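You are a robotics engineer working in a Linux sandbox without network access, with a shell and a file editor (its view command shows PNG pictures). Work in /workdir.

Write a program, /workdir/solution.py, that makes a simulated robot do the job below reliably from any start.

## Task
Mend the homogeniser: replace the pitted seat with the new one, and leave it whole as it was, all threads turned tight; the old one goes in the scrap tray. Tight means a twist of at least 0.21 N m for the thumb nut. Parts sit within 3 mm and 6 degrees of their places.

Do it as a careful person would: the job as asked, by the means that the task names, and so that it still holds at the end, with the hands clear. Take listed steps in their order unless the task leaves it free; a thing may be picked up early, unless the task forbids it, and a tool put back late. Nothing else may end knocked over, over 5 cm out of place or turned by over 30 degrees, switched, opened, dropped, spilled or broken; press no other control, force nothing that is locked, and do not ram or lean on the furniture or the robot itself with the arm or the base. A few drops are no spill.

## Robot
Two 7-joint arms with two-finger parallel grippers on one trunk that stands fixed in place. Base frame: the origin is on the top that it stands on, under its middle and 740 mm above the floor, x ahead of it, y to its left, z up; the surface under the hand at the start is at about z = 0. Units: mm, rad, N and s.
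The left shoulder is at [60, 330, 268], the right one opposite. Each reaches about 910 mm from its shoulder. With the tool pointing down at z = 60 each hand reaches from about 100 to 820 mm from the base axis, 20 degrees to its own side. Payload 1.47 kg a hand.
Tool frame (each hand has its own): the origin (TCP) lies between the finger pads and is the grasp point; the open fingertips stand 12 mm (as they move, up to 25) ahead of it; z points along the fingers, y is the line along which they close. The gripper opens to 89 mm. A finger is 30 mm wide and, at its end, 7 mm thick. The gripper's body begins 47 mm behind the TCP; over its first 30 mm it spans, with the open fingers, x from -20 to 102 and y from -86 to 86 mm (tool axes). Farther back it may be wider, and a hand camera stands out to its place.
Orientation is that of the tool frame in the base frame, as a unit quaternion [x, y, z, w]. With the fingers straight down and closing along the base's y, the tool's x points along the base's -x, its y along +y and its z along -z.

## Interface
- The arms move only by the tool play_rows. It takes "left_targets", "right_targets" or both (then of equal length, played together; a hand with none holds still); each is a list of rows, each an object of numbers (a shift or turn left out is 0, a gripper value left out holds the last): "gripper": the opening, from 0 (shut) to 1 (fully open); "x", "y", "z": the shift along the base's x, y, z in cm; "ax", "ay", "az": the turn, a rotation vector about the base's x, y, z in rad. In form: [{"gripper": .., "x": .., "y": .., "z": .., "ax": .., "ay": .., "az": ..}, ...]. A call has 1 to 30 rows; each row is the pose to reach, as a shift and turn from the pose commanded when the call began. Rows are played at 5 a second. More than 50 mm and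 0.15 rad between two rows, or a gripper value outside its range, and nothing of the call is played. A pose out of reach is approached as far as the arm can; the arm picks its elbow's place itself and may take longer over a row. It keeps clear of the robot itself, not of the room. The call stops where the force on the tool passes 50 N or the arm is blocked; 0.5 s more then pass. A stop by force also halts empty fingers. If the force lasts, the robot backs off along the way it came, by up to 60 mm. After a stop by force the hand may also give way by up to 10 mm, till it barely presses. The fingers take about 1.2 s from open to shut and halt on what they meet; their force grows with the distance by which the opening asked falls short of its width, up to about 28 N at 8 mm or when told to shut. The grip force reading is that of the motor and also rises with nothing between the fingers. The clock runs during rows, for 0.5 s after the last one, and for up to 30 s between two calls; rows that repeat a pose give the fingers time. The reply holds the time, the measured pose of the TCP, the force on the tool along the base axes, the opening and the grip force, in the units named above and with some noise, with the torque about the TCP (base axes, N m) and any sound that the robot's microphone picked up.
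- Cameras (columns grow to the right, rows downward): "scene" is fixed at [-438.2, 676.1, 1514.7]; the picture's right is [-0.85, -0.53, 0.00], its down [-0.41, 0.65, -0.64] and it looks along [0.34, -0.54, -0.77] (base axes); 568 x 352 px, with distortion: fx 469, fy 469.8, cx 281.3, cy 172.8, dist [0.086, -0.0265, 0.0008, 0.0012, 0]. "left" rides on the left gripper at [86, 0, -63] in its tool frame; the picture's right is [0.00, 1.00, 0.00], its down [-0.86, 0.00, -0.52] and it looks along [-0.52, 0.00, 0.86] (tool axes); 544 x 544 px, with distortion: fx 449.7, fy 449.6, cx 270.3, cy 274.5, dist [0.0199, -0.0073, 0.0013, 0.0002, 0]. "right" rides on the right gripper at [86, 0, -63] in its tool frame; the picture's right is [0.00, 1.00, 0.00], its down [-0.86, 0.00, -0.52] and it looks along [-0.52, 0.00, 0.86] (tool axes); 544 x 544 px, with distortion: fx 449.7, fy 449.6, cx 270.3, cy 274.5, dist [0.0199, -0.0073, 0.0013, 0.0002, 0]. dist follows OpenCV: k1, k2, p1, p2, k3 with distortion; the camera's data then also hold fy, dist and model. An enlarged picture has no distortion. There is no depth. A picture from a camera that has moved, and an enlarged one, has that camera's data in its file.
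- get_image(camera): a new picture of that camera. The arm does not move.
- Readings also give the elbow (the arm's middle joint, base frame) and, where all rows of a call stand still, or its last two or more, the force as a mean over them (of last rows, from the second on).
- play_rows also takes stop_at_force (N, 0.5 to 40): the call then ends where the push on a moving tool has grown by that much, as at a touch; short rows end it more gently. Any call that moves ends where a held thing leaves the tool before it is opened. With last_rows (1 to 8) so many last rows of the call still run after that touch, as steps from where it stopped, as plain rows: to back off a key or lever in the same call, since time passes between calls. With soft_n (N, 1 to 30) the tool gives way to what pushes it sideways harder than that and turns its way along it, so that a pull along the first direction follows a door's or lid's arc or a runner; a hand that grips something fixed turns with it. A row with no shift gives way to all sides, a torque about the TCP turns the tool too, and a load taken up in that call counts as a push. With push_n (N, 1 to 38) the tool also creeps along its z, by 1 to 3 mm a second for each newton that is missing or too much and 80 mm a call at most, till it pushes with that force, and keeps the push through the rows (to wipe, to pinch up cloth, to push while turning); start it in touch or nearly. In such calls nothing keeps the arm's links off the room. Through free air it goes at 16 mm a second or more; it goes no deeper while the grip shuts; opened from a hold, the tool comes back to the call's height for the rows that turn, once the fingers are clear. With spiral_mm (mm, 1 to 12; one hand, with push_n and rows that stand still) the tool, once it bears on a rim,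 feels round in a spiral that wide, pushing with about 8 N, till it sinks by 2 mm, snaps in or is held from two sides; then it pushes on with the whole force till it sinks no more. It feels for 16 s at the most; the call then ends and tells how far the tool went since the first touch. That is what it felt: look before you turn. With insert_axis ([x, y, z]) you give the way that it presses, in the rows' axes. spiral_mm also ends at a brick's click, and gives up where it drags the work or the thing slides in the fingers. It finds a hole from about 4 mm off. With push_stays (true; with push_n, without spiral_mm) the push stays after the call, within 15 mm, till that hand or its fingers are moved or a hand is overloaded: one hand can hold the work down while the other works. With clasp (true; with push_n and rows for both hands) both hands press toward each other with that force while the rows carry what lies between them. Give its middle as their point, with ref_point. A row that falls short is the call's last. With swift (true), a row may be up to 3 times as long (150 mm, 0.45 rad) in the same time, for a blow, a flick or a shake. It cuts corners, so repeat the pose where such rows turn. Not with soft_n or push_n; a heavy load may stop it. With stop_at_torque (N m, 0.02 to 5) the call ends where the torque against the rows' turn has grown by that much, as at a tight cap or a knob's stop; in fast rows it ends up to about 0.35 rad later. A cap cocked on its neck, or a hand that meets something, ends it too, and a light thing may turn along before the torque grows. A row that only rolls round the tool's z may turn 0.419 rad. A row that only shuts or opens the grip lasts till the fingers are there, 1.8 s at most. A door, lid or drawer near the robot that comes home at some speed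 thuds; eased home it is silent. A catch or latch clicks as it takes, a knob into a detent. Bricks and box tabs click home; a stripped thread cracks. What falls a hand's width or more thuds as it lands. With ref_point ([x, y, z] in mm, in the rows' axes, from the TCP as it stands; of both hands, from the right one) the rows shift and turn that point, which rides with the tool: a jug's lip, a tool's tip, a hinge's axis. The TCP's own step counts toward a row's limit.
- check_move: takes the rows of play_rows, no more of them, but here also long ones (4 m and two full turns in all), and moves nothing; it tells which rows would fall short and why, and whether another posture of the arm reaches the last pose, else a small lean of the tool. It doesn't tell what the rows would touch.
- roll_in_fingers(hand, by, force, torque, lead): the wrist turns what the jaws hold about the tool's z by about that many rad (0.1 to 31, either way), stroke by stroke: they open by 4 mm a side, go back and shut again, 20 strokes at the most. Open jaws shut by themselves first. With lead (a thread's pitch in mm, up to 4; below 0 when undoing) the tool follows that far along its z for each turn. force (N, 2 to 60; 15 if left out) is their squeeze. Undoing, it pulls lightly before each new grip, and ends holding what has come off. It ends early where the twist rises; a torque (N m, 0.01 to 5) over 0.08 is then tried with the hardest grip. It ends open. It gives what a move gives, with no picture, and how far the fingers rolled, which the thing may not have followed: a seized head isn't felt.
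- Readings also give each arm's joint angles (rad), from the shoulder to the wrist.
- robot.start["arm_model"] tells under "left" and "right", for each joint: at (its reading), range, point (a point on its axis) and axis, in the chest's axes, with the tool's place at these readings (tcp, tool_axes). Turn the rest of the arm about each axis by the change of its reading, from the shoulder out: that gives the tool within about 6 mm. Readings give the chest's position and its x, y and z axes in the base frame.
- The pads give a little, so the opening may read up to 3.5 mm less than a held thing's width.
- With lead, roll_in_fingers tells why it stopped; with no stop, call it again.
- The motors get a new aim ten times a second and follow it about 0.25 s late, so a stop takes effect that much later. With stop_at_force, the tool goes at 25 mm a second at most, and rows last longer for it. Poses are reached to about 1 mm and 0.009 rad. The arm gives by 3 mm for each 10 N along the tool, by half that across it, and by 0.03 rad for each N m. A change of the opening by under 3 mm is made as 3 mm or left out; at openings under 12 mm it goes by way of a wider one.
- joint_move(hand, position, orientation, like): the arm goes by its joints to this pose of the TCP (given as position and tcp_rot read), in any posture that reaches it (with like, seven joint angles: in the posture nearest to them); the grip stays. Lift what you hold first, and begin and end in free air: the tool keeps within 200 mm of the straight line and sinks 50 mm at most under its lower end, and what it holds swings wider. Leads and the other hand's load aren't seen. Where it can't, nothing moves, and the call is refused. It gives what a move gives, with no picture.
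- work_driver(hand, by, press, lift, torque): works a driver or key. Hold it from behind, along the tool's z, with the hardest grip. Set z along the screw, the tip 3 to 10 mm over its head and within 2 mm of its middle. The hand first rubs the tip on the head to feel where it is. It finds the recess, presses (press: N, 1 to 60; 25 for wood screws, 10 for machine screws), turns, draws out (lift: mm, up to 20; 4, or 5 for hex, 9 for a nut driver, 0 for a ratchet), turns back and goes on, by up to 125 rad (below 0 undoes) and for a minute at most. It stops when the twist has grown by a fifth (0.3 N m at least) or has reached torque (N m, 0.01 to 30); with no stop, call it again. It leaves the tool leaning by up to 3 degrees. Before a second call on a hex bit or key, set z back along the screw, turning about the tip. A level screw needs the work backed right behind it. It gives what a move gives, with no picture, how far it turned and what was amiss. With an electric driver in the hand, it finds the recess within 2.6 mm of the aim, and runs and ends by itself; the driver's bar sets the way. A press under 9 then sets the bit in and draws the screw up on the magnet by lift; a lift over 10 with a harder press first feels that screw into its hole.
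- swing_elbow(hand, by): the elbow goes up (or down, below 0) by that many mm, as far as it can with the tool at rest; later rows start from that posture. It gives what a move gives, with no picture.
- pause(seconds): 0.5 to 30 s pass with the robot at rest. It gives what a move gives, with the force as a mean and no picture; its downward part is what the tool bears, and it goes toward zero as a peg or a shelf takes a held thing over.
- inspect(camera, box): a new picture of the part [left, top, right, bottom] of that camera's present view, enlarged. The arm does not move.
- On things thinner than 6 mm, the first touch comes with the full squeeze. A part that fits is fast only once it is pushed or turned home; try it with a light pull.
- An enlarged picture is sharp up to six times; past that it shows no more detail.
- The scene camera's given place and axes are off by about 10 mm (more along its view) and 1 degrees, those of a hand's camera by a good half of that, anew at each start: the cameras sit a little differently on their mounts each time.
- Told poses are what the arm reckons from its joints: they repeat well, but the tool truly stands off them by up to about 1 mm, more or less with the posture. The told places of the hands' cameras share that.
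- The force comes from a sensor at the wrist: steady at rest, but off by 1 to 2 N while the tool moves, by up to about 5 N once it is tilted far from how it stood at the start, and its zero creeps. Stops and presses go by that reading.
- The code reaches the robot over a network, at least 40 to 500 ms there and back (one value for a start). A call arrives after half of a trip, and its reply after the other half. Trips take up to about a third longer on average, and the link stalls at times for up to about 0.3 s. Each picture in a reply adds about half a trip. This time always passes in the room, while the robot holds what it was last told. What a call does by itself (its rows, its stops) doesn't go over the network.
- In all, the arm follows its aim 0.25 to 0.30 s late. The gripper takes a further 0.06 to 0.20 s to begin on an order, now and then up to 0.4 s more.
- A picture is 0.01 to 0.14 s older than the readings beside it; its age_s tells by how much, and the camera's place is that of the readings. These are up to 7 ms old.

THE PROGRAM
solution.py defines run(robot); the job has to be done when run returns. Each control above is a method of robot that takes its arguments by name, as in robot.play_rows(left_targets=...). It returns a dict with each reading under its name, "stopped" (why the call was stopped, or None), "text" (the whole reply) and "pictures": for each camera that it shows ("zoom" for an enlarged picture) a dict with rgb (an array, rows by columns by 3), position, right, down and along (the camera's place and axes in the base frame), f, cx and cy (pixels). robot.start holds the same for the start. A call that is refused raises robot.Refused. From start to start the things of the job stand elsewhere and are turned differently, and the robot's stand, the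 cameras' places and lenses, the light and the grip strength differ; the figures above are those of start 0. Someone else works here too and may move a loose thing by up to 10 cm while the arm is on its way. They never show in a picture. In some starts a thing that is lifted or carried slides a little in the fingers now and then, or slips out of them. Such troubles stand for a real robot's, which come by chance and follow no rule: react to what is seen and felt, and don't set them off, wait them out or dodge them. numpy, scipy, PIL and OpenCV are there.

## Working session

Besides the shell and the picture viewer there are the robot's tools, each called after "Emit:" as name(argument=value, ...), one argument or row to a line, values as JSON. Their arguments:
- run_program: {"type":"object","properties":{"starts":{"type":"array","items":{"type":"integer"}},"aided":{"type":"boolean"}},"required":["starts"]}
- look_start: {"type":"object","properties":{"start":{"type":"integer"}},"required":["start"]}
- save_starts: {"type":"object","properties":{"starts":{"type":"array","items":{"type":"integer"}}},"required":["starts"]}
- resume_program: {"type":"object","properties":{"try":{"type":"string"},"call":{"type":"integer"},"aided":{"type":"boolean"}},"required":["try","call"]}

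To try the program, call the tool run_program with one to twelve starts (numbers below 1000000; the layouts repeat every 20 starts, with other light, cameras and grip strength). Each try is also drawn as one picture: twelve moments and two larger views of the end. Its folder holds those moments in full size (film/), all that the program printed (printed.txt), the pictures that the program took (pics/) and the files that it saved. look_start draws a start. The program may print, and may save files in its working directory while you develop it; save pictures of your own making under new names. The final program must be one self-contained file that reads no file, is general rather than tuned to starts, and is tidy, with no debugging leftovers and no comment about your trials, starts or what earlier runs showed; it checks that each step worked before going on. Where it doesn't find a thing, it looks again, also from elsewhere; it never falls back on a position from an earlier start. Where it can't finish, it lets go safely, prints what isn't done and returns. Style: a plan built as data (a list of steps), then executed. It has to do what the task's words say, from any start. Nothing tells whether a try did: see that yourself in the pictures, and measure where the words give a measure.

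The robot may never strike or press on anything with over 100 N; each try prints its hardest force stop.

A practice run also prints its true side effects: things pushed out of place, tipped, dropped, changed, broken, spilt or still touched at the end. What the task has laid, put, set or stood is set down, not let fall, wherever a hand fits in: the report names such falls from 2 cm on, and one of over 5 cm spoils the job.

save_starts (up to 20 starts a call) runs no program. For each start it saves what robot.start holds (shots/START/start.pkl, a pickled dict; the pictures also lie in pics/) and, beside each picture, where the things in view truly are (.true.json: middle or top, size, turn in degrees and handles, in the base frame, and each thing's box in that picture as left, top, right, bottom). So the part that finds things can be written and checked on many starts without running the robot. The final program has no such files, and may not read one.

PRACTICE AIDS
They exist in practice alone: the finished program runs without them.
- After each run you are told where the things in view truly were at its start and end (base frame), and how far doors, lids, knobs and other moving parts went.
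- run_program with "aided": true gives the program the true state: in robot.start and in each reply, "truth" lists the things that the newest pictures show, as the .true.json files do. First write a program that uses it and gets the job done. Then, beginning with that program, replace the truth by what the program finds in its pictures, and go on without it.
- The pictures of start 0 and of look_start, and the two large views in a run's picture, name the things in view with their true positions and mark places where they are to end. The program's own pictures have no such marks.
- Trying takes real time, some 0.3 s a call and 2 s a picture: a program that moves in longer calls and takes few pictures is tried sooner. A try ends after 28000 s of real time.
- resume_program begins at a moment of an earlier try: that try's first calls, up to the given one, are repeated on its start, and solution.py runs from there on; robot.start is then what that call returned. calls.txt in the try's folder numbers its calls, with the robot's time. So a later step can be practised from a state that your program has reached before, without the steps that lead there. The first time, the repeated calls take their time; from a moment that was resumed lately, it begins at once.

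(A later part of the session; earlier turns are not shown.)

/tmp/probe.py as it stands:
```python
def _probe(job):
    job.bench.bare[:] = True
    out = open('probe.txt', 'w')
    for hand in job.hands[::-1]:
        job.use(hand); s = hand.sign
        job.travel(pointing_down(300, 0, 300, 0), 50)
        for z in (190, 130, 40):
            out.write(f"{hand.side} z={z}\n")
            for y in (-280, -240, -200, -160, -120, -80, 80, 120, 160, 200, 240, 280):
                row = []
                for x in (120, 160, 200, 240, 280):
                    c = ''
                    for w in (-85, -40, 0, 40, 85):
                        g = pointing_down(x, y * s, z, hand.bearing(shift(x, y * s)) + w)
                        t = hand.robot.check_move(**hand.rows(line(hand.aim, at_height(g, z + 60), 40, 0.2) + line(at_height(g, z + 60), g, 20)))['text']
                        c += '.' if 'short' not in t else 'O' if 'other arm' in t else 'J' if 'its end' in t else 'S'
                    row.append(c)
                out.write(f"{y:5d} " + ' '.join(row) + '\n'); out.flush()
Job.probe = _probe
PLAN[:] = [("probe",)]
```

```bash
cd /workdir; cat src/6_job.py src/7_plan.py
```

```text
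# ------------------------------------------------------------------------------------------------ the job

CLEARANCE = 25.0    # kept under the hand and what it holds on the way
FAR = 1.4           # the stretch beyond which a place is left to the other hand
STROKE = 170.0      # of the wrist, in turning a nut
TIGHT = 0.38        # N m
PITCHES = (-20, 55)     # between which the hand can work close to the bench

# Places of the TCP, with y to the hand's own side, from which it looks over the bench.
SURVEY = ((300, 130, 420), (330, 470, 420))
# Shifts from the block, heights, and turns of the wrist, from which a camera's mount is measured.
CALIBRATION = ((0, 0, 240, 0), (0, 0, 200, 65), (-30, 30, 260, 30), (0, 0, 200, -65), (20, -20, 180, -20),
               (30, 0, 220, 45), (30, 0, 220, -45), (20, 0, 190, 15), (0, -30, 230, -35))


class Job:
    def __init__(self, robot):
        self.scene = Scene()
        self.bench, self.things, self.block = self.scene.bench, self.scene.things, self.scene.things["block"]
        self.hands = [Hand(robot, side) for side in ("left", "right")]
        self.hand = self.hands[0]       # the one at work; the other one rests
        self.failures = []              # poses of the tool in which it met something unforeseen

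    # ---- getting about

    def use(self, hand):
        if hand is not self.hand:
            self.travel(self.hand.rest)
            self.hand = hand

    def serves(self, hand, goal):
        """Whether the hand can work at the goal, or at least no worse than the other one."""
        return hand.stretch(goal) <= max(FAR, min(other.stretch(goal) for other in self.hands))

    def handiest(self, thing, goal=None):
        """The hand that can best take the thing; it is a help if it can bring it to the goal, too."""

        def cost(hand):
            onward = 0 if goal is None else min(hand.stretch(goal), 1) if self.serves(hand, goal) else 1.6
            return self.effort(thing, hand)(self.best_grip(thing, hand)) + onward + 0.1 * (hand is not self.hand)

        return min(self.hands, key=cost)

    def way_to(self, goal, gap=None):
        """The lowest of a few ways, round and over what stands on the bench, that the arm can follow to the goal."""
        hand, held = self.hand, self.hand.held
        start, turn, body = hand.aim, hand.turn_to(goal), hull(max(hand.gap, gap or 0))
        if held:
            load = [apply(inverse(hand.pose) @ thing.pose, thing.points[::3]) for thing in self.scene.load(held)]
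            body = np.vstack([body, *load])
        ground = self.bench.heights(self.scene.besides(held), margin=12)
        step = step_between(start, turned(goal, -turn))
        share = np.linspace(0, 1, 2 + int(max(np.linalg.norm(step[:2]) / 20, abs(turn) / 8)))
        aside = np.cross(unit(step[:3] * (1, 1, 0)), (0, 0, 1)) * np.sin(np.pi * share)[:, None]
        ways = []
        for bend, turning in itertools.product((0, -70, 70, -150, 150), (share, share * 2, share * 2 - 1)):
            way = [shift(*bend * side) @ turned(stepped(start, step * part), turn * np.clip(done, 0, 1))
                   for part, side, done in zip(share, aside, turning)]
            levels = np.array([self.bench.lowest(ground, body, pose) + CLEARANCE for pose in way])
            if not held:
                levels = np.maximum(levels, [pose[2, 3] for pose in way])
            levels = ndimage.grey_closing(ndimage.maximum_filter1d(levels, 3), 9, mode="nearest")
            cost = levels.mean() + levels.max() / 2 + abs(bend) / 5 + 50 * max(map(hand.stretch, way))
            ways.append((cost, [at_height(pose, z) for pose, z in zip(way, levels)]))
        for _, way in sorted(ways, key=lambda item: item[0]):
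            way[0] = at_height(way[0], max(way[0][2, 3], start[2, 3]))
            way[-1] = at_height(way[-1], max(way[-1][2, 3], goal[2, 3]))
            poses = [pose for one, other in zip([start, *way], [*way, goal]) if np.abs(one - other).max() > 1e-6
                     for pose in line(one, other, 25 if held else 45)] or [goal]
            if hand.can_play(poses):
                return poses
        return None

    def travel(self, goal, gap=None):
        if not self.try_travel(goal, gap):
            self.hand.failures.append(goal)
            raise Trouble(f"the {self.hand.side} hand has no way to {goal[:3, 3].round()}")

    def try_travel(self, goal, gap):
        way = self.way_to(goal, gap)
        if not way and self.hand.bend < 0:
            self.hand.unflip()
            way = self.way_to(goal, gap)
        if way:
            self.hand.play(way, None if self.hand.held else gap)
            self.hand.raise_elbow()
            self.hand.arrival = goal
        return bool(way)

    def touchdown(self, tool, gap):
        """The height at which the tool, lowered in that pose, would come to the known things."""
        return self.bench.lowest(self.bench.relief(self.scene.known(), margin=12), hull(gap), tool)

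    def effort(self, thing, hand):
        """A measure of how ill a pose of the tool suits the arm, and the room round the thing."""
        ground = self.bench.heights(self.scene.besides(thing.chain()[0]), margin=8)
        body = hull(thing.width + 20)

        def measure(tool):
            setbacks = sum(0.3 + (np.linalg.norm(step_between(tool, failure)[3:]) < 0.4)
                           for failure in self.failures + hand.failures if apart(tool, failure) < 25)
            return hand.strain(tool) + max(0, self.bench.lowest(ground, body, tool) - tool[2, 3]) / 40 + setbacks

        return measure

    def best_grip(self, thing, hand):
        """The pose in which to take the thing. On the block, the fingers must pass beside the studs. A round
        thing that has tipped is best taken across its lean, and so that pitching the hand will right it."""
        tilt, pose = tilt_of(thing.pose), thing.pose
        if thing.round and thing.tipped:
            lean = np.degrees(np.arctan2(pose[1, 2], pose[0, 2]))
            ways = [(lean, PITCHES[0], 0), (lean + 180, min(PITCHES[0] + tilt, 30), 0.1),
                    *((heading, 0, 0.6) for heading in range(0, 360, 15))]
            grips = [(pointing_down(*thing.centre[:2], thing.bottom + 2.5 + 15 * abs(np.sin(np.radians(pitch))),
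                                    heading, pitch) @ shift(z=-fingertip(thing.width)), cost)
                     for heading, pitch, cost in ways]
        else:
            if thing.round or tilt < 3:
                pose = upright(*pose[:3, 3], yaw_of(pose))
            grips = [(pose @ pointing_down(0, 0, thing.grasp, turn), 0)
                     for turn in range(0, 360, 30 if thing.round and not thing.fitted else 180)]
        effort = self.effort(thing, hand)
        return min(grips, key=lambda grip: effort(grip[0]) + grip[1])[0]

    # ---- finding things

    def views_from(self, stations):
        """A view from each of the stations that the arm can get to."""
        return (self.hand.look() for station in stations if self.try_travel(station, FULL_GAP))

    def look_at(self, thing):
        """A view from close over the thing, if the arm can get there."""
        root, gap, grip = thing.chain()[0], thing.width + 18, self.best_grip(thing, self.hand)
        tool = pointing_down(*root.centre[:2], 190, heading_of(grip))
        if self.try_travel(at_height(tool, max(130, self.touchdown(tool, gap) + 45)) if root.base else tool, gap):
            return self.hand.look()
        self.hand.failures.append(grip)
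        return None

    def visit(self, thing, goal=None):
        """Brings a hand over the thing, and makes sure of its pose and of those of the things that bear it."""
        for attempt in range(8):
            self.use(self.handiest(thing, goal))
            view = self.look_at(thing)
            if not (view or thing.fallen):
                continue
            missing = next((link for link in thing.chain()
                            if link.fallen or view and not self.scene.confirm(view, link)), None)
            if missing is None:
                return
            before = missing.centre
            if not (view and self.scene.discover([view], missing)):
                missing.dead_ends += [before] * (attempt > 0)
                self.hunt(missing)
            elif missing.fallen and np.linalg.norm((missing.centre - before)[:2]) < 20:
                missing.fallen = not missing.parked
                if missing is thing:
                    return
        raise Trouble(f"no hand gets a close look at the {thing.name}")

    def hunt(self, thing, *views):
        """Looks for a thing that is not where it was, in the given views and then from ever farther off."""
        x, y, _ = thing.centre
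        stations = [(x - 40, y, 260), (x - 40, y + 130, 320), (x - 40, y - 130, 320), (x + 60, y, 320),
                    *((ahead, side * aside, z) for ahead, aside, z in SURVEY for side in (1, -1))]
        more = self.views_from(pointing_down(max(x, 190), y, z, 0, 25) for x, y, z in stations)
        if not any(self.scene.discover([view], thing) for view in itertools.chain(views, more)):
            thing.dead_ends = []
            raise Trouble(f"the {thing.name} is nowhere to be seen")

    # ---- taking and placing

    def lower(self, z, force):
        """Goes down towards the height till the hand meets that force, and returns by how much it fell short."""
        self.hand.move_to_height(z, 2.5, stop_at_force=force)
        return self.hand.pose[2, 3] - z

    def reach_for(self, thing, grip):
        """Brings the open fingers down round the thing; beside a fallen one, they may come to rest on an edge."""
        hand, gap = self.hand, thing.width + (24 if thing.fallen else 18)
        self.travel(at_height(grip, hand.aim[2, 3]), gap)
        top = max(apply(part.pose, part.points)[:, 2].max() for part in self.scene.load(thing))
        clear = max(self.touchdown(grip, gap), top + fingertip(gap)) + 12
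        hand.move_to_height(np.clip(clear, grip[2, 3], hand.aim[2, 3]))
        short = self.lower(grip[2, 3], 6)
        if short > (8 if thing.fallen else 2.5):
            self.failures.append(grip)
            raise Trouble(f"the fingers met something on their way to the {thing.name}")
        if short > 1.5:
            hand.move(shift(z=2) @ hand.aim)

    def lift(self):
        """Draws the held thing straight up till it is free of the block or the bench."""
        hand, thing = self.hand, self.hand.held
        free = STUD_TOP + 8 if apart(thing.pose, self.block.pose) < 60 else 30
        if hand.move_to_height(hand.aim[2, 3] + max(0, free - thing.bottom), 5, stop_at_force=15):
            raise Trouble(f"the {thing.name} caught on something as it was lifted")

    def take(self, thing):
        """Picks up a thing that has just been found."""
        self.reach_for(thing, self.best_grip(thing, self.hand))
        self.hand.grip(0)
        self.hand.seize(thing)
        self.lift()

    def tool_for(self, pose, turns):
        """The pose of the tool that brings the held thing to the pose; a round thing may be turned, too."""
        thing = self.hand.held
        return min((turned(pose, turn) @ inverse(thing.offset) for turn in (turns if thing.round else (0,))),
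                   key=self.effort(thing, self.hand))

    def release(self):
        hand = self.hand
        thing = hand.let_go()
        hand.grip(max(thing.width, hand.gap) + 18)
        hand.move_to_height(hand.aim[2, 3] + 40, 12)

    def lay(self, pose):
        """Sets the held thing down at the pose."""
        hand, thing = self.hand, self.hand.held
        tool = self.tool_for(pose, range(0, 360, 30))
        self.travel(shift(z=CLEARANCE + 5) @ tool)
        standing = tool @ thing.offset
        if self.scene.confirm(hand.look(), thing) and not thing.fallen:
            tool = standing @ inverse(thing.offset)
        hand.move(shift(z=12) @ tool, 8, stop_at_force=4)
        if self.lower(tool[2, 3] - 8, 3) > 8 + (12 if thing.fallen else 6):
            self.failures += [turned(tool, turn) for turn in range(0, 360, 45)]
            raise Trouble(f"something is in the way where the {thing.name} is to stand")
        self.release()
        thing.put(standing, self.scene.tray_at(standing))

    def stance(self):
        """The pose nearest to upright in which the hand can set the held thing down on the origin."""
        thing = self.hand.held
        pitch = np.clip(np.degrees(np.arctan2(thing.offset[0, 2], -thing.offset[2, 2])), *PITCHES)
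        pose = pointing_down(0, 0, 0, 0, pitch) @ thing.offset
        pose = spin("z", -yaw_of(pose)) @ shift(*-pose[:3, 3]) @ pose
        return shift(z=-apply(pose, thing.points)[:, 2].min()) @ pose

    def free_spot(self, near):
        """A pose on the bare bench, close to the given one, where the held thing can stand and be taken again."""
        thing, effort, stance = self.hand.held, self.effort(self.hand.held, self.hand), self.stance()
        spots = self.bench.spots(self.scene.besides(thing), max(thing.radius + 25, 55))
        spots = spots[np.argsort(np.linalg.norm(spots - near[:3, 3], axis=1))[:150]]
        poses = [upright(*spot, turn) @ stance for spot in spots
                 for turn in (range(0, 360, 30) if thing.round else (yaw_of(thing.pose),))]
        poses.sort(key=lambda pose: effort(pose @ inverse(thing.offset)) + apart(pose, near) / 200)
        while poses:
            if self.way_to(poses[0] @ inverse(thing.offset)):
                return poses[0]
            poses = [pose for pose in poses if apart(pose, poses[0]) > 50]
        raise Trouble(f"there is no room on the bench for the {thing.name}")

    def park(self, thing):
        """Moves the thing till it is seen to stand upright on the bench."""
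        for _ in range(6):
            self.visit(thing)
            if thing.parked:
                return
            self.take(thing)
            self.lay(self.free_spot(self.block.pose))
        raise Trouble(f"the {thing.name} cannot be stood on the bench")

    def fetch(self, thing, goal):
        """Picks up the thing, upright and with a hand that can take it to the goal; it may take several moves."""
        for moves in range(6):
            self.visit(thing, goal)
            ready = thing.fitted or thing.parked
            self.take(thing)
            if ready and (self.serves(self.hand, goal) or moves > 3):
                return
            self.lay(self.free_spot(shift(250)))
        raise Trouble(f"the {thing.name} cannot be got hold of in the right way")

    def slide_home(self):
        """Lines the held part up over its place, by eye, and lowers it as far as it goes by itself."""
        hand, thing = self.hand, self.hand.held
        rest = THREAD_START if "nut" in thing.name else thing.place[2, 3]
        turns = range(0, 360, 30 if "nut" in thing.name else 180)
        about = yaw_of(inverse(thing.place) @ self.tool_for(thing.place, turns) @ thing.offset)

        def over():
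            return at_height(thing.place, STUD_TOP + 7) @ spin("z", about) @ inverse(thing.offset)

        def sink(force):
            self.lower(hand.pose[2, 3] - (thing.pose[2, 3] - rest) - 8, force)

        for _ in range(4):
            self.travel(over())
            view = hand.look()
            if not self.scene.confirm(view, self.block):
                self.hunt(self.block, view)
                continue
            if not self.scene.confirm(view, thing):
                raise Trouble(f"the {thing.name} cannot be seen in the fingers")
            hand.move(over(), 4)
            for way_down in (lambda: sink(6), lambda: sink(8), hand.feel) * 2:
                way_down()
                if thing.pose[2, 3] < rest + 2.5:
                    break
            if rest - 6.5 < thing.pose[2, 3] < rest + 2.5:
                thing.fallen = False
                return
            hand.move_to_height(over()[2, 3], 10)
        raise Trouble(f"the {thing.name} does not slide home")

    # ---- turning nuts

    def meet(self, nut):
        """Brings the open fingers round a nut that has just been found; returns the middle of the wrist's strokes."""
        hand, effort = self.hand, self.effort(nut, self.hand)
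        x, y, z = nut.pose[:3, 3]
        ahead = pointing_down(x, y, z + nut.grasp, hand.bearing(nut.pose))
        middle = min((turned(ahead, turn) for turn in range(-60, 61, 15)),
                     key=lambda pose: sum(effort(turned(pose, STROKE * part)) for part in np.linspace(-0.5, 0.5, 7)))
        self.reach_for(nut, middle)
        return heading_of(middle)

    def regrip(self, nut, heading):
        hand = self.hand
        if hand.gap < nut.width + 6:
            hand.grip(nut.width + 12)
        hand.play(line(hand.aim, turned(hand.aim, wrap(heading - heading_of(hand.aim))), 10, 0.4))
        hand.grip(0)
        if abs(hand.gap - nut.width) > 4:
            raise Trouble(f"the fingers missed the {nut.name}")

    def wind(self, nut, middle, rise):
        """Turns a nut, stroke by stroke, so that it rises or sinks by so much; tells whether it met a stop."""
        degrees = 360 * rise / PITCH
        strokes = int(np.ceil(abs(degrees) / STROKE))
        for _ in range(strokes):
            self.regrip(nut, middle - degrees / strokes / 2)
            if self.hand.turn(degrees / strokes, **({"stop_at_torque": 0.15} if rise < 0 else {})):
                return True
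        return False

    def comes_off(self):
        """Tries by a light pull whether the nut in the fingers has left its thread."""
        hand, start = self.hand, self.hand.aim
        if hand.move(shift(z=5) @ start, 1, stop_at_force=4):
            hand.move(start)
            return False
        return True

    # ---- the steps of the plan

    def survey(self):
        """Looks over the bench with both hands, and finds the block and the trays."""
        views = []
        for hand in self.hands[::-1]:
            self.use(hand)
            views += self.views_from(pointing_down(ahead, aside * hand.sign, z, 0, 25) for ahead, aside, z in SURVEY)
        for thing in (self.block, *self.scene.trays):
            if not self.scene.discover(views, thing):
                raise Trouble(f"the {thing.name} is nowhere to be seen")
        self.bench.learn(views, self.scene.known())

    def calibrate(self, side):
        """Measures how a hand's camera sits on its mount, from views of the block from several sides."""
        self.use(next(hand for hand in self.hands if hand.side == side))
        hand, block, sightings = self.hand, self.block, []
        for view in self.views_from(pointing_down(*block.pose[:2, 3] + (x, y), z, hand.bearing(block.pose) + turn)
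                                    for x, y, z, turn in CALIBRATION):
            pose, score = self.scene.recognise(view, block, [(block.pose, grid(20, 2.5, (-9, 0, 9)))],
                                               (8, 8, 8, 2, 2, 3), 2, with_load=True)
            if score > SURE:
                sightings.append((view.pose, pose))
            elif not sightings:
                self.hunt(block, view)
            if len(sightings) == 5:
                break
        if len(sightings) < 4:
            raise Trouble("the block cannot be made out from all sides")
        change, pose = hand_eye(sightings, block.points[::8], block.pose)
        hand.camera = hand.camera @ change
        block.put(pose)

    def unscrew(self, name):
        nut = self.things[name]
        self.visit(nut)
        if nut.fitted:
            middle = self.meet(nut)
            self.wind(nut, middle, max(0.1, THREAD_START + 0.7 - nut.pose[2, 3]))
            for _ in range(8):
                if self.comes_off():
                    break
                self.wind(nut, middle, 0.4 * PITCH)
            else:
                raise Trouble(f"the {name} does not come off")
            nut.put(at_height(nut.pose, self.hand.pose[2, 3] - nut.grasp), self.block)
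            self.hand.seize(nut)
            self.lift()
            self.lay(self.free_spot(self.block.pose))
        self.park(nut)

    def take_off(self, name):
        self.park(self.things[name])

    def scrap(self, name):
        thing, tray = self.things[name], self.things["scrap tray"]
        self.visit(tray)
        self.fetch(thing, tray.pose)
        self.lay(tray.pose @ shift(z=TRAY_FLOOR))
        self.visit(thing)
        if thing.on is not tray:
            raise Trouble(f"the {name} is not in the {tray.name}")

    def fit(self, name):
        thing = self.things[name]

        def sits():
            return not thing.fallen and (thing.fitted if "nut" in name else thing.is_home())

        if thing.fitted:
            self.visit(thing)
        if not sits():
            self.fetch(thing, thing.place)
            self.slide_home()
            self.release()
            self.visit(thing)
        if not sits():
            raise Trouble(f"the {name} does not sit right")

    def run_down(self, name):
        """Screws a nut down to its own height and no farther, so that the yoke stays level on the spring."""
        nut, stopped = self.things[name], False
        for _ in range(5):
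            self.visit(nut)
            proud = nut.pose[2, 3] - nut.place[2, 3]
            if not nut.fitted:
                break
            if proud < (2.5 if stopped else 1.0):
                return
            stopped = self.wind(nut, self.meet(nut), 0.3 - proud)
            self.hand.grip(nut.width + 18)
        raise Trouble(f"the {name} does not run down its thread")

    def tighten(self, name):
        nut = self.things[name]
        self.visit(nut)
        hand, middle = self.hand, self.meet(nut)
        for _ in range(6):
            self.regrip(nut, middle + STROKE / 2)
            gone, step, twists = 0.0, 1.5, []
            while gone + step < STROKE:
                hand.turn(-step)
                gone, twists = gone + step, twists + [hand.twist]
                if twists[-1] > TIGHT or len(twists) >= 10 and min(twists[-10:]) > 0.7 * TIGHT:
                    hand.grip(nut.width + 18)
                    return
                step = 1.5 if twists[-1] > 0.22 else 4 if twists[-1] > 0.07 else min(2 * step, 15)
        raise Trouble(f"the {name} does not get tight")

    def inspect(self, *names):
        for name in names:
            thing = self.things[name]
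            self.visit(thing)
            if not thing.is_home():
                raise Trouble(f"the {name} does not sit right")

    # ---- after a trouble, and at the end

    def free_hand(self):
        """Sets down what the hand holds, opens it and draws it up the way it came."""
        hand, thing = self.hand, self.hand.held
        if thing and apart(thing.pose, thing.place) < 5 and thing.pose[2, 3] < STUD_TOP:
            self.lower(hand.aim[2, 3] - (thing.pose[2, 3] - thing.place[2, 3]), 5)
            self.release()
        elif thing:
            self.lay(self.free_spot(thing.pose))
        else:
            hand.grip(min(max(hand.gap + 12, 40), FULL_GAP))
            if apart(hand.aim, hand.arrival) < 5:
                hand.move(at_height(hand.arrival, hand.aim[2, 3]))
        hand.move_to_height(max(hand.aim[2, 3], 190), 12)

    def set_down(self):
        """The last resort: lowers what the hand holds onto whatever is under it."""
        if self.hand.held:
            self.lower(self.hand.held.grasp - 5, 4)
            self.release()

    def stand_clear(self):
        self.travel(self.hand.rest)


# ------------------------------------------------------------------------------------------------ the plan

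PLAN = [
    ("survey",),
    ("calibrate", "left"),
    ("calibrate", "right"),
    ("unscrew", "first nut"),
    ("unscrew", "second nut"),
    ("take_off", "yoke"),
    ("take_off", "guide"),
    ("scrap", "pitted seat"),
    ("fit", "new seat"),
    ("fit", "guide"),
    ("fit", "plunger"),
    ("fit", "spring"),
    ("fit", "yoke"),
    ("fit", "second nut"),
    ("fit", "first nut"),
    ("run_down", "first nut"),
    ("run_down", "second nut"),
    ("tighten", "second nut"),
    ("tighten", "first nut"),
    ("tighten", "second nut"),
    ("inspect", "yoke", "first nut", "second nut"),
]
TRIES = 8


def run(robot):
    job = Job(robot)

    def attempt(action, *names):
        try:
            getattr(job, action)(*names)
            return True
        except (Trouble, robot.Refused) as trouble:
            print(f"{action.replace('_', ' ')} {', '.join(names)}: {trouble}")
            return False

    def perform(step):
        for _ in range(TRIES):
            if attempt(*step):
                return True
            if not any(map(attempt, ("free_hand", "free_hand", "set_down"))):
                break
        return False

    left = list(itertools.dropwhile(perform, PLAN))
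    attempt("stand_clear")
    print("Not done: " + "; ".join(" ".join(step) for step in left) if left else "The homogeniser is mended.")
```

```bash
cd /workdir; cat dev/probe.py; cat dev/spy.py; cat /tmp/x.py; cat src/3_things.py; cat dev/build.sh dev/lg.sh dev/tw.sh; cat /tmp/n.py
```

```text
def _tn(nut):
    return min(_S['truth'].get('thumb nut', []), key=lambda t: np.linalg.norm(nut.centre - t['centre']))
def _spin(job, name, degrees, step, stop=9):
    """turns by degrees (>0 undoes) in steps, printing torque/true yaw"""
    nut = job.things[name]; job.visit(nut); hand = job.hand; middle = job.meet(nut); out = []; sign = np.sign(degrees); left = abs(degrees)
    while left > 0:
        job.regrip(nut, middle - sign * 80); gone = 0; out.append('|')
        while left > 0 and gone + step <= 160:
            hand.turn(sign * step); gone += step; left -= step
            out.append(f"{_tn(nut)['yaw']:.0f}:{-sign * hand.twist * 100:.0f}")
            if -sign * hand.twist > stop: left = 0
    y = _S['truth']['yoke'][0]
    print(name, degrees, ' '.join(out), 'z', _tn(nut)['centre'][2], _tn(nut)['foot_top_z'], 'yoke', y['tilt'], y['foot_top_z']); hand.grip(nut.width + 18)
Job.spin = _spin
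def _plan(*steps):
    PLAN[3:] = [('do', str(k)) for k in range(len(steps))]
    Job.do = lambda job, k: getattr(job, steps[int(k)][0])(*steps[int(k)][1:])
def _down(job, name):
    nut = job.things[name]; job.visit(nut); hand = job.hand; middle = job.meet(nut); out = []; total = 0; last = _tn(nut)['yaw']; key = None
    for stroke in range(19):
        job.regrip(nut, middle + 80); step = 40 if stroke < 11 else 10
        for _ in range(160 // step):
            hand.turn(-step); t = _tn(nut); total += wrap(last - t['yaw']); last = t['yaw']; k = (t['centre'][2] + t['foot_top_z'][0] + 8.5) / 2
            if k != key or hand.twist > 0.07: out.append(f"{total:.0f}:{k:.2f}:{hand.twist * 100:.0f}")
            key = k
            if hand.twist > 0.27: break
        if hand.twist > 0.27: break
    y = _S['truth']['yoke'][0]
    print(name, ' '.join(out), 'end', total, 'yaw', last, 'yoke', y['tilt']); hand.grip(nut.width + 18)
Job.down = _down


# ---------------- spy (development only)
import builtins, pickle, time as _time, traceback
_LOG = open('log.txt', 'w'); _SHOTS = []; _S = dict(t=0, truth={}, job=None, read=None)
def log(*a): builtins.print(f"{_S['t']:6.1f}", *a, file=_LOG, flush=True)
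def print(*a): log('PRINT', *a); builtins.print(f"{_S['t']:.0f}", *a)
def _f(p): return f"({p[0,3]:.1f},{p[1,3]:.1f},{p[2,3]:.1f} y{yaw_of(p):.1f} t{tilt_of(p):.1f})"
_NAMES = {'block': 'homogeniser block', 'guide': 'valve guide', 'plunger': 'valve plunger', 'spring': 'valve spring', 'first nut': 'thumb nut', 'second nut': 'thumb nut'}
def _true(thing, pose):
    L = _S['truth'].get(_NAMES.get(thing.name, thing.name))
    if not L or pose is None: return ''
    c = apply(pose, thing.middle); t = min(L, key=lambda t: np.linalg.norm(c - t['centre']))
    return f"err {np.round(c - t['centre'], 1)} true yaw {t['yaw']} tilt {t['tilt']}"
class _Spy:
    def __init__(s, r): s.r = r; s.start = r.start; s.Refused = r.Refused; s.n = 0
    def __getattr__(s, name):
        def call(**kw):
            r = getattr(s.r, name)(**kw); s.n += 1
            if r.get('truth'):
                for n in {t['name'] for t in r['truth']}: _S['truth'][n] = [t for t in r['truth'] if t['name'] == n]
            if 'time' in r: _S['t'] = r['time']
            if 'spiral_mm' in kw: log('SPIRAL')
            if name == 'check_move':
                if 'short' in r['text']: log('CHECK', r['text'][:200])
            elif name != 'get_image':
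                h = kw.get('hand') or ('left' if 'left_targets' in kw else 'right'); rows = kw.get(h + '_targets', [])
                P = frame(r[h + '_position'], Rotation.from_quat(r[h + '_tcp_rot']))
                extra = [l[:170] for l in r['text'].split('\n') if l.strip() and not l.startswith(('time', 'left_', 'right_', 'chest', 'left joints', 'right joints', 'stopped', 'stops so'))]
                log(f"  #{s.n} {h[0]} {name[:4]}{len(rows)} {r[h+'_position']} h{heading_of(P):.0f} F{r[h+'_contact_force']} Tz{r[h+'_ft_torque'][2]} g{r[h+'_finger_gap']} J{np.degrees(r[h+'_joint angles']).round().astype(int).tolist()}".replace(', ',','), (r['stopped'] or '')[:90], extra or '')
            else: _S['pic'] = r['pictures'][kw['camera']]
            return r
        return call
def _wrap(cls, name, after=None, before=None):
    old = getattr(cls, name)
    def new(self, *a, **k):
        if before: before(self, *a, **k)
        out = old(self, *a, **k)
        if after: after(self, out, *a, **k)
        return out
    setattr(cls, name, new)
def _looked(hand, view):
    job = _S['job']
    _SHOTS.append(dict(tag=_S.get('step', ''), hand=hand.side, pic=_S['pic'], cam=view.pose, tool=hand.pose, gap=hand.gap, white=view.white, truth=dict(_S['truth']), t=_S['t'], fits=[],
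        belief={t.name: (getattr(t.on, 'name', None) if not isinstance(t.on, Hand) else 'HAND', t.pose) for t in job.scene.known()}))
    log(f"  look {len(_SHOTS)-1}")
def _recognised(scene, out, view, thing, *a, **k):
    _SHOTS[-1]['fits'].append((thing.name, *out))
    log(f"    see {thing.name} {out[1]:.2f}", '' if out[0] is None else _f(out[0]), _true(thing, out[0]), 'HELD' if isinstance(thing.on, Hand) else '')
_wrap(Hand, 'look', _looked); _wrap(Scene, 'recognise', _recognised)
_wrap(Job, '__init__', lambda job, *a: _S.update(job=job))
for _n in {s[0] for s in PLAN} | {'free_hand'}:
    _wrap(Job, _n, before=lambda job, *a, _n=_n: (_S.update(step=f"{_n} {' '.join(a)}"), log('STEP', _n, *a, f"cpu {_time.process_time():.0f}")))
_wrap(Job, 'calibrate', lambda job, *a: log('mount', job.hand.side, np.round(step_between(shift(86, 0, -63) @ spin('y', -31.1) @ spin('z', 90), job.hand.camera) * ([1]*3 + [57.3]*3), 2), _f(job.block.pose)))
_STATES = {}
def _state(job):
    name = lambda on: None if on is None else on.side if isinstance(on, Hand) else on.name
    return dict(things={t.name: (name(t.on), t.offset) for t in job.things.values()}, fallen=[t.name for t in job.things.values() if t.fallen], bare=np.packbits(job.bench.bare), hand=job.hand.side,
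        hands={h.side: {k: getattr(h, k) for k in ('aim', 'camera', 'white', 'pose', 'gap', 'wrist', 'twist', 'bend', 'posture')} for h in job.hands})
def _keep(job, *a, _n): _STATES[_S['spy'].n] = (( _n, *a), _state(job)); log('   state at call', _S['spy'].n)
for _n in {s[0] for s in PLAN}: _wrap(Job, _n, before=lambda job, *a, _n=_n: _keep(job, *a, _n=_n))
def _played(hand, out, *a, **k):
    d = step_between(hand.aim, hand.pose); _LOG.write(f"        dev {np.round(d[:3], 1)} {np.round(np.degrees(d[3:]), 1)}\n") if _DEV else 0
_DEV = False
_wrap(Hand, 'play', _played)
_RESUME = _EXTRA = None
_run = run
def run(robot):
    spy = _S['spy'] = _Spy(robot)
    if _RESUME:
        import base64, zlib
        spy.n, step, st = pickle.loads(zlib.decompress(base64.b64decode(_RESUME)))
        PLAN[:] = PLAN[PLAN.index(step):]
        if _EXTRA: PLAN[:] = list(_EXTRA[0]) + PLAN[:_EXTRA[1]]
        spy.start = dict(robot.start, pictures={s: dict(position=[0, 0, 0], right=[1, 0, 0], down=[0, 1, 0], along=[0, 0, 1]) for s in ('left', 'right')})
        def restore(job, *a):
            by = {**job.things, **{h.side: h for h in job.hands}, None: None}
            for n, (on, off) in st['things'].items(): job.things[n].on, job.things[n].offset = by[on], off
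            for n in st.get('fallen', []): job.things[n].fallen = True
            for h in job.hands: vars(h).update(dict(bend=50, posture=[0.536, 0.213, 0.222, 1.597, -0.047, 1.335, 0] if h.sign > 0 else [-1.058, -0.51, 0.48, 2.098, 0.23, 1.508, 0]), **st['hands'][h.side]) if 'bend' not in st['hands'][h.side] else vars(h).update(st['hands'][h.side])
            job.hand = by[st['hand']]; job.bench.bare = np.unpackbits(st['bare'])[:job.bench.bare.size].reshape(job.bench.bare.shape) > 0
        for s in ('left', 'right'):
            for k, v in (('position', [0, 0, 0]), ('tcp_rot', [0, 0, 0, 1]), ('finger_gap', 0), ('ft_torque', [0, 0, 0]), ('joint angles', [0] * 7)): spy.start.setdefault(f'{s}_{k}', v)
        _wrap(Job, '__init__', restore)
    try: _run(spy)
    except Exception: print(traceback.format_exc()[-900:])
    finally: pickle.dump(_SHOTS, open('log.pkl', 'wb')); pickle.dump(_STATES, open('states.pkl', 'wb'))
A, B = 'first nut', 'second nut'
_plan(('unscrew', A), ('unscrew', B), *[('fit', A), ('down', A), ('unscrew', A)] * 2, ('fit', B), ('down', B))
# ------------------------------------------------------------------------------------------------ things

STUD_TOP = 121.0        # heights on the block count from the bench
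THREAD_START = 113.5    # where a nut's foot rests before the thread takes it
PITCH = 1.25
TRAY_FLOOR = 4.0


class Thing:
    """What is known of a thing. Its frame has the origin in the middle of its foot and x along its length.

    width is what the fingers span, grasp the height of the TCP over its foot. It belongs on its base at the
    pose home, and gets there by sliding down as far as slide.
    """

    def __init__(self, name, shapes, colour, width=0.0, grasp=130.0, base=None, home=None, slide=0.0):
        self.name, self.shapes, self.colour, self.width, self.grasp = name, shapes, colour, width, grasp
        self.base, self.home, self.slide = base, home, slide
        self.on, self.offset = base, home       # the thing or hand that bears it, and its pose there
        self.fallen = False                     # whether it was let fall, and so may lie in any way
        self.dead_ends = []                     # places where it seemed to be, but was not
        self.points = points_on(shapes)
        self.middle = (self.points.min(0) + self.points.max(0)) / 2
        self.core = self.middle + 0.7 * (self.points - self.middle)
        self.radius = np.linalg.norm(self.points[:, :2], axis=1).max()
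        self.round = not any(isinstance(shape, Box) for shape in shapes)
        self.reversible = "seat" in name        # whether its ends are alike

    @property
    def pose(self):
        return self.offset if self.on is None else self.on.pose @ self.offset

    @property
    def place(self):
        return self.base.pose @ self.home

    @property
    def fitted(self):
        """Whether it is on its base, though maybe not right down."""
        return self.base is not None and self.on is self.base

    @property
    def centre(self):
        return apply(self.pose, self.middle)

    @property
    def bottom(self):
        return apply(self.pose, self.points)[:, 2].min()

    @property
    def tipped(self):
        return tilt_of(self.pose) > 12

    @property
    def parked(self):
        """Whether it stands upright on the bench or in a tray."""
        return not self.fitted and tilt_of(self.pose) < 3 and self.bottom < TRAY_FLOOR + 2

    def put(self, pose, on=None):
        self.on, self.offset = on, pose if on is None else inverse(on.pose) @ pose

    def chain(self):
        """The things that bear it, from the lowest up, and itself."""
        return (self.on.chain() if isinstance(self.on, Thing) else []) + [self]

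    def is_home(self):
        """Whether it sits within 3 mm and 6 degrees of its place; it cannot lie deeper than that."""
        off = inverse(self.place) @ self.pose
        askew = 0 if self.round else abs(wrap(2 * yaw_of(off))) / 2
        return self.fitted and np.linalg.norm((*off[:2, 3], max(off[2, 3], 0))) < 3 and max(tilt_of(off), askew) < 6

    def attitudes(self, way):
        """Its poses, with the middle at the origin, when "standing" or "lying" on the flat, or "perched" on others."""
        if not self.round:
            leans = {"standing": [("y", 0)], "lying": [], "perched": zip("yyyyyxx", (-22, -10, 0, 10, 22, -20, 20))}
            turns = range(-90, 90, 6)
        else:
            angles = {"standing": [0], "lying": [90] if self.reversible else [41, 90, 180],
                      "perched": [0, 20, 40, 65, 90] + ([] if self.reversible else [135, 180])}
            leans = {way: [("y", angle) for angle in angles[way]]}
            turns = range(0, 360, 20 if way == "perched" else 10)
        before = 0 if self.offset is None else yaw_of(self.pose)
        return [spin("z", before + turn) @ spin(axis, lean) @ shift(*-self.middle) for axis, lean in leans[way]
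                for turn in (turns if lean % 180 or not self.round else [0])]


def make_things():
    ends = (-40, 40)
    tray = [Rim(130, 110, 17, 8), Box(126, 106, 0, TRAY_FLOOR, weight=0),
            *(Box(128, 3, 0, 17, y=y, weight=0) for y in (-52.5, 52.5)),
            *(Box(3, 108, 0, 17, x=x, weight=0) for x in (-62.5, 62.5))]
    seat = [Round(12, 0, 17, weight=0.4), Hole(12, 17, weight=0.3), Hole(11, 18, weight=0.3), Hole(3, 18), Hole(3, 0)]
    nut = [Round(8, 0, 5.5), Round(14.4, 5.5, 17), Hole(4.2, 17), Hole(4.2, 0)]
    block = Thing("block", [Box(170, 120, 0, 8.5), Box(111.6, 60, 8.5, 29.6), Hole(12.5, 29.6, weight=0),
                            *(Round(3.9, 30, 100, x, weight=0.5) for x in ends),
                            *(Round(3.9, 100, STUD_TOP, x, chamfer=1) for x in ends)], "steel")
    guide = Thing("guide", [Box(106, 38, 0, 28), *(Hole(5, z, x) for x in ends for z in (0, 28))], "tan",
                  38, 37.5, block, shift(z=30), 91)
    plunger = Thing("plunger", [Round(6, 0, 20), Round(13, 20, 28), Round(4.3, 28, 70, chamfer=1.3)], "steel",
                    8, 78, guide, shift(z=12), 16)
    things = {thing.name: thing for thing in (
        block, guide, plunger,
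        Thing("spring", [Round(10, 2, 22), Hole(6, 22)], "blue", 21, 32, plunger, shift(z=28), 42),
        Thing("yoke", [Box(106, 26, 0, 12), *(Hole(5, z, x) for x in (0, *ends) for z in (0, 12))], "steel",
              26, 26.5, block, shift(z=94), 27),
        Thing("first nut", nut, "black", 29, 27.5, block, shift(40, 0, 106), 15),
        Thing("second nut", nut, "black", 29, 27.5, block, shift(-40, 0, 106), 15),
        Thing("pitted seat", seat, "rust", 24, 32.5, block, shift(z=24), 6),
        Thing("new seat", seat, "steel", 24, 32.5, block, shift(z=24), 6),
        Thing("scrap tray", tray, "red"),
        Thing("spares tray", tray, "green"))}
    things["new seat"].on, things["new seat"].offset = things["spares tray"], shift(z=TRAY_FLOOR)
    return things


#!/bin/bash
cd /workdir; cat src/*.py > dev/final.py; cp dev/final.py solution.py
if [ "$1" = spy ]; then cat dev/spy.py $2 >> solution.py; fi
python3 -m py_compile solution.py && wc -l dev/final.py
#!/bin/bash
# lg.sh RUN pattern before after
grep -v "state at\|  look " /workdir/runs/$1/log.txt | grep -m${5:-1} -B$3 -A$4 "$2" | sed 's/the force on the tool changed by as much as was asked.*/TOUCH/; s/stopped in row/row/; s/ (\(left\|right\) hand)//; s/true yaw/ty/; s/ hand out of reach, approached as far as the arm can//' | tr -s ' ' | cut -c1-${W:-200}
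#!/bin/bash
awk '/STEP tighten/{p=1; printf "\n%s %s: ", $3,$4} /STEP inspect/{p=0} p && /Tz/ {match($0,/h-?[0-9]+ F/); h=substr($0,RSTART+1,RLENGTH-3); match($0,/Tz[^ ]*/); t=substr($0,RSTART+2,RLENGTH-2); match($0,/ g[0-9.]+/); g=substr($0,RSTART+2,RLENGTH-2); if (g<35) printf "%s/%s ", h, t; else printf "o"}' /workdir/runs/$1/log.txt; echo
import pickle,glob,sys,numpy as np
for r in sorted(glob.glob('/workdir/runs/02[579]_*')+glob.glob('/workdir/runs/030_*')):
    try: S=pickle.load(open(r+'/log.pkl','rb'))
    except Exception as e: continue
    s=S[-1]
    if not s['tag'].startswith('inspect'): continue
    out=[]
    for name in ('first nut','second nut'):
        seq=[]
        for sh in S:
            if not sh['tag'].startswith(('run_down','tighten','inspect')): continue
            p=s['belief'][name][1][:3,3]; L=sh['truth'].get('thumb nut',[])
            t=min(L,key=lambda t:np.linalg.norm(np.array(t['centre'][:2])-p[:2]))
            if np.linalg.norm(np.array(t['centre'][:2])-p[:2])<10:
                k=f"{t['centre'][2]:.0f}/{t['yaw']:.0f}"
                if not seq or seq[-1]!=k: seq.append(k)
        out.append(' '.join(seq))
    print(r[-11:], ' | '.join(out), 'yoke', s['truth']['yoke'][0]['tilt'])
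```

```bash
cd /workdir; for r in 034_start41 035_start42 035_start44; do echo == $r; cat runs/$r/printed.txt | cut -c1-900 | head -40; done
```

```text
== 034_start41
182 second nut 640 | 7:1 86:1 | 166:3 -114:2 | -34:2 46:2 | 126:1 -154:2 z 117.0 [108.0, 125.0] yoke 0 [94.0, 106.0]
206 first nut -30 | -74:48 -74:41 -74:37 -74:34 -74:28 -74:22 -74:22 -74:15 -74:7 -74:10 z 114.0 [106.0, 123.0] yoke 0 [94.0, 106.0]
235 first nut 120 | -66:27 -58:16 -50:6 -41:-0 -34:1 -26:2 -18:2 -10:2 -2:2 7:2 14:2 23:1 31:2 39:2 47:2 z 115.0 [106.0, 123.0] yoke 0 [94.0, 106.0]
265 first nut -400 | 39:4 31:3 23:3 15:4 7:4 -1:0 -9:4 -17:3 -25:3 -33:3 -41:5 -49:9 -57:17 -65:27 -73:28 -74:61 z 114.0 [106.0, 123.0] yoke 0 [94.0, 106.0]
305 second nut -480 | 126:1 46:0 | -34:1 -115:1 | 165:5 85:5 z 115.0 [106.0, 123.0] yoke 0 [94.0, 106.0]
353 second nut -300 | 78:2 72:3 66:4 60:4 54:3 48:4 42:3 36:3 30:3 24:3 18:5 13:3 6:2 1:3 -6:4 -12:4 -18:3 -24:3 -30:5 -36:5 -42:4 -48:7 -54:14 -59:21 -65:25 -71:30 | -74:64 z 114.0 [106.0, 123.0] yoke 0 [94.0, 106.0]
384 second nut 100 | -69:30 -64:26 -59:19 -54:11 -49:7 -44:1 -39:1 -34:1 -29:2 -24:1 -19:2 -14:2 -9:2 -4:2 1:1 6:1 11:2 16:1 22:1 26:2 z 115.0 [106.0, 123.0] yoke 0 [94.0, 106.0]
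418 first nut 100 | -69:29 -64:21 -59:19 -54:10 -49:6 -44:1 -39:2 -33:1 -28:2 -24:1 -18:1 -13:1 -8:2 -3:-4 2:2 7:-0 12:1 17:1 22:2 27:2 z 115.0 [106.0, 123.0] yoke 0 [94.0, 106.0]
425 The homogeniser is mended.
== 035_start42
620 first nut 40:121.75:1 120:121.25:1 281:120.75:2 401:120.25:-4 561:119.75:-3 681:119.25:-1 841:118.75:-1 1001:118.25:0 1121:117.75:1 1281:117.25:2 1402:116.75:2 1563:116.25:1 1723:115.75:0 1831:115.25:2 1981:114.75:3 2121:114.25:1 2145:114.25:13 2154:114.25:28 end 2154.0 yaw 79.0 yoke 0
632 do 4: the fingers met something on their way to the first nut
647 do 4: the fingers met something on their way to the first nut
983 first nut 40:121.75:-2 120:121.25:2 280:120.75:-1 400:120.25:-4 561:119.75:0 682:119.25:-2 842:118.75:2 1000:118.25:0 1120:117.75:-1 1279:117.25:0 1399:116.75:2 1560:116.25:1 1720:115.75:-2 1829:115.25:-2 1971:114.75:0 2121:114.25:-1 2141:114.25:9 2151:114.25:21 2160:114.25:33 end 2160.0 yaw -78.0 yoke 0
995 do 7: the fingers met something on their way to the first nut
1010 do 7: the fingers met something on their way to the first nut
1025 do 7: the fingers met something on their way to the first nut
1040 do 7: the fingers met something on their way to the first nut
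1055 do 7: the fingers met something on their way to the first nut
1072 do 7: the fingers met something on their way to the first nut
1090 do 7: the fingers met something on their way to the first nut
1108 do 7: the fingers met something on their way to the first nut
1118 Not done: do 7; do 8; do 9
== 035_start44
663 first nut 40:121.75:1 120:121.25:-3 280:120.75:2 400:120.25:1 560:119.75:-1 720:119.25:0 840:118.75:-3 1002:118.25:-3 1122:117.75:0 1281:117.25:-2 1402:116.75:0 1561:116.25:-1 1721:115.75:1 1841:115.25:0 1981:114.75:-1 2121:114.25:0 2141:114.25:10 2151:114.25:22 2155:114.25:22 2161:114.25:62 end 2161.0 yaw -109.0 yoke 0
680 do 4: the fingers met something on their way to the first nut
700 do 4: the fingers met something on their way to the first nut
720 do 4: the fingers met something on their way to the first nut
741 do 4: the fingers met something on their way to the first nut
761 do 4: the fingers met something on their way to the first nut
781 do 4: the fingers met something on their way to the first nut
802 do 4: the fingers met something on their way to the first nut
822 do 4: the fingers met something on their way to the first nut
832 Not done: do 4; do 5; do 6; do 7; do 8; do 9
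```

```bash
cd /workdir; W=170 dev/lg.sh 035_start44 "PRINT do 4" 22 12
```

```text
 648.9 #340 r play1 [346.5,-229.6,133.7] h-61 F[-0.4,-0.9,-0.2] Tz-0.01 g41.1 J[3,-26,17,158,10,48,72] 
 651.1 #341 r play7 [346.5,-229.8,136.7] h100 F[-0.4,-0.8,-0.5] Tz-0.01 g41.1 J[31,-26,-12,158,-7,48,-75] 
 652.5 #342 r play1 [346.8,-230.0,136.9] h99 F[0.5,-0.8,-0.2] Tz-0.01 g29.6 J[31,-26,-12,158,-7,48,-75] 
 653.6 #343 r play1 [346.8,-229.9,136.9] h89 F[-0.1,-1.1,-0.2] Tz0.01 g29.6 J[29,-26,-10,158,-6,48,-65] 
 654.6 #344 r play1 [346.8,-229.9,136.8] h79 F[-0.3,-1.3,-0.3] Tz0.02 g29.6 J[27,-26,-8,158,-5,48,-56] 
 655.7 #345 r play1 [346.8,-229.9,136.8] h69 F[-0.6,-0.9,-0.4] Tz0.02 g29.6 J[25,-26,-6,158,-4,48,-47] 
 656.8 #346 r play1 [346.7,-229.9,136.8] h59 F[-0.4,-1.1,-0.4] Tz0.0 g29.6 J[23,-26,-4,158,-3,48,-38] 
 657.8 #347 r play1 [346.7,-229.9,136.7] h49 F[-0.5,-1.1,-0.3] Tz0.0 g29.6 J[22,-26,-2,158,-1,48,-29] 
 658.9 #348 r play1 [346.7,-229.9,136.7] h39 F[-0.3,-1.1,-0.3] Tz0.1 g29.6 J[20,-25,0,158,0,48,-20] 
 659.9 #349 r play1 [346.7,-229.8,136.7] h30 F[-0.4,-1.1,-0.4] Tz0.22 g29.6 J[18,-25,1,158,1,48,-11] 
 660.9 #350 r play1 [346.8,-229.9,136.7] h19 F[-0.7,-1.1,-0.5] Tz0.06 g28.9 J[16,-25,3,157,2,48,-2] 
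 662.0 #351 r play1 [346.8,-229.9,136.7] h10 F[-0.6,-1.5,-0.4] Tz0.22 g27.5 J[14,-25,5,157,3,48,7] 
 663.1 #352 r play1 [346.9,-229.8,136.6] h0 F[-0.2,-1.8,-0.3] Tz0.62 g28.6 J[13,-26,7,157,4,48,16] 
 663.1 PRINT first nut 40:121.75:1 120:121.25:-3 280:120.75:2 400:120.25:1 560:119.75:-1 720:119.25:0 840:118.75:-3 1002:118.25:-3 1122:117.75:0 1281:117.25:-2 1402:116.7
 664.8 #353 r play1 [346.9,-229.8,136.6] h-1 F[-0.3,-1.0,-0.5] Tz-0.02 g47.3 J[12,-26,7,157,4,48,17] 
 664.8 STEP unscrew first nut cpu 97
 669.4 #355 r play17 [325.9,-196.2,193.7] h-59 F[-0.4,-1.1,-0.4] Tz-0.02 g47.3 J[4,-35,21,152,14,62,74] 
 669.4 see block 0.89 (325.8,-195.6,0.0 y-59.0 t0.0) err [-0.2 0.4 -0.5] ty -59.0 tilt 0 
 669.4 see first nut 0.73 (346.3,-230.0,106.1 y-59.0 t0.0) err [-0.7 0. 0.6] ty -109.0 tilt 0 
 676.0 #358 r play20 [346.5,-229.6,193.0] h19 F[-0.6,-1.0,-0.5] Tz-0.02 g47.3 J[17,-31,3,151,1,60,-1] 
 677.2 #359 r play2 [346.6,-230.4,159.7] h19 F[-0.4,-0.9,-0.5] Tz-0.02 g47.3 J[17,-28,3,155,2,53,-1] 
 680.1 #360 r play10 [346.8,-230.0,136.8] h19 F[-0.4,-0.8,-0.4] Tz-0.01 g47.3 J[16,-25,3,157,2,48,-1] 
 680.1 PRINT do 4: the fingers met something on their way to the first nut
 680.1 STEP free_hand cpu 98
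 681.5 #361 r play1 [346.8,-230.0,136.9] h19 F[-0.3,-0.9,-0.3] Tz-0.02 g59.2 J[16,-25,3,157,2,48,-1] 
 682.5 #362 r play1 [346.8,-230.0,136.9] h19 F[-0.4,-0.9,-0.4] Tz-0.02 g59.2 J[16,-25,3,157,2,48,-1] 
 684.5 #363 r play5 [346.5,-230.3,193.9] h19 F[-0.4,-0.9,-0.3] Tz-0.02 g59.2 J[18,-31,1,151,1,60,-1] 
 684.5 STEP unscrew first nut cpu 98
 689.8 #365 r play20 [326.2,-196.3,192.9] h-59 F[-0.4,-1.0,-0.3] Tz-0.02 g47.3 J[4,-35,21,152,13,62,75] 
 689.8 see block 0.89 (325.9,-195.8,0.0 y-59.0 t0.0) err [-0.1 0.2 -0.5] ty -59.0 tilt 0 
 689.8 see first nut 0.75 (346.4,-230.1,105.9 y-59.0 t0.0) err [-0.6 -0.1 0.4] ty -109.0 tilt 0 
 696.4 #368 r play20 [346.2,-230.2,193.1] h19 F[-0.4,-0.8,-0.3] Tz-0.02 g47.3 J[17,-31,2,152,1,60,-1] 
 697.7 #369 r play2 [346.3,-229.7,159.5] h19 F[-0.3,-0.9,-0.3] Tz-0.01 g47.3 J[17,-28,2,155,1,53,-1] 
 700.5 #370 r play10 [346.7,-229.9,136.4] h19 F[-0.4,-0.7,-0.3] Tz-0.01 g47.3 J[17,-25,2,158,1,48,-1] 
 700.5 PRINT do 4: the fingers met something on their way to the first nut
```

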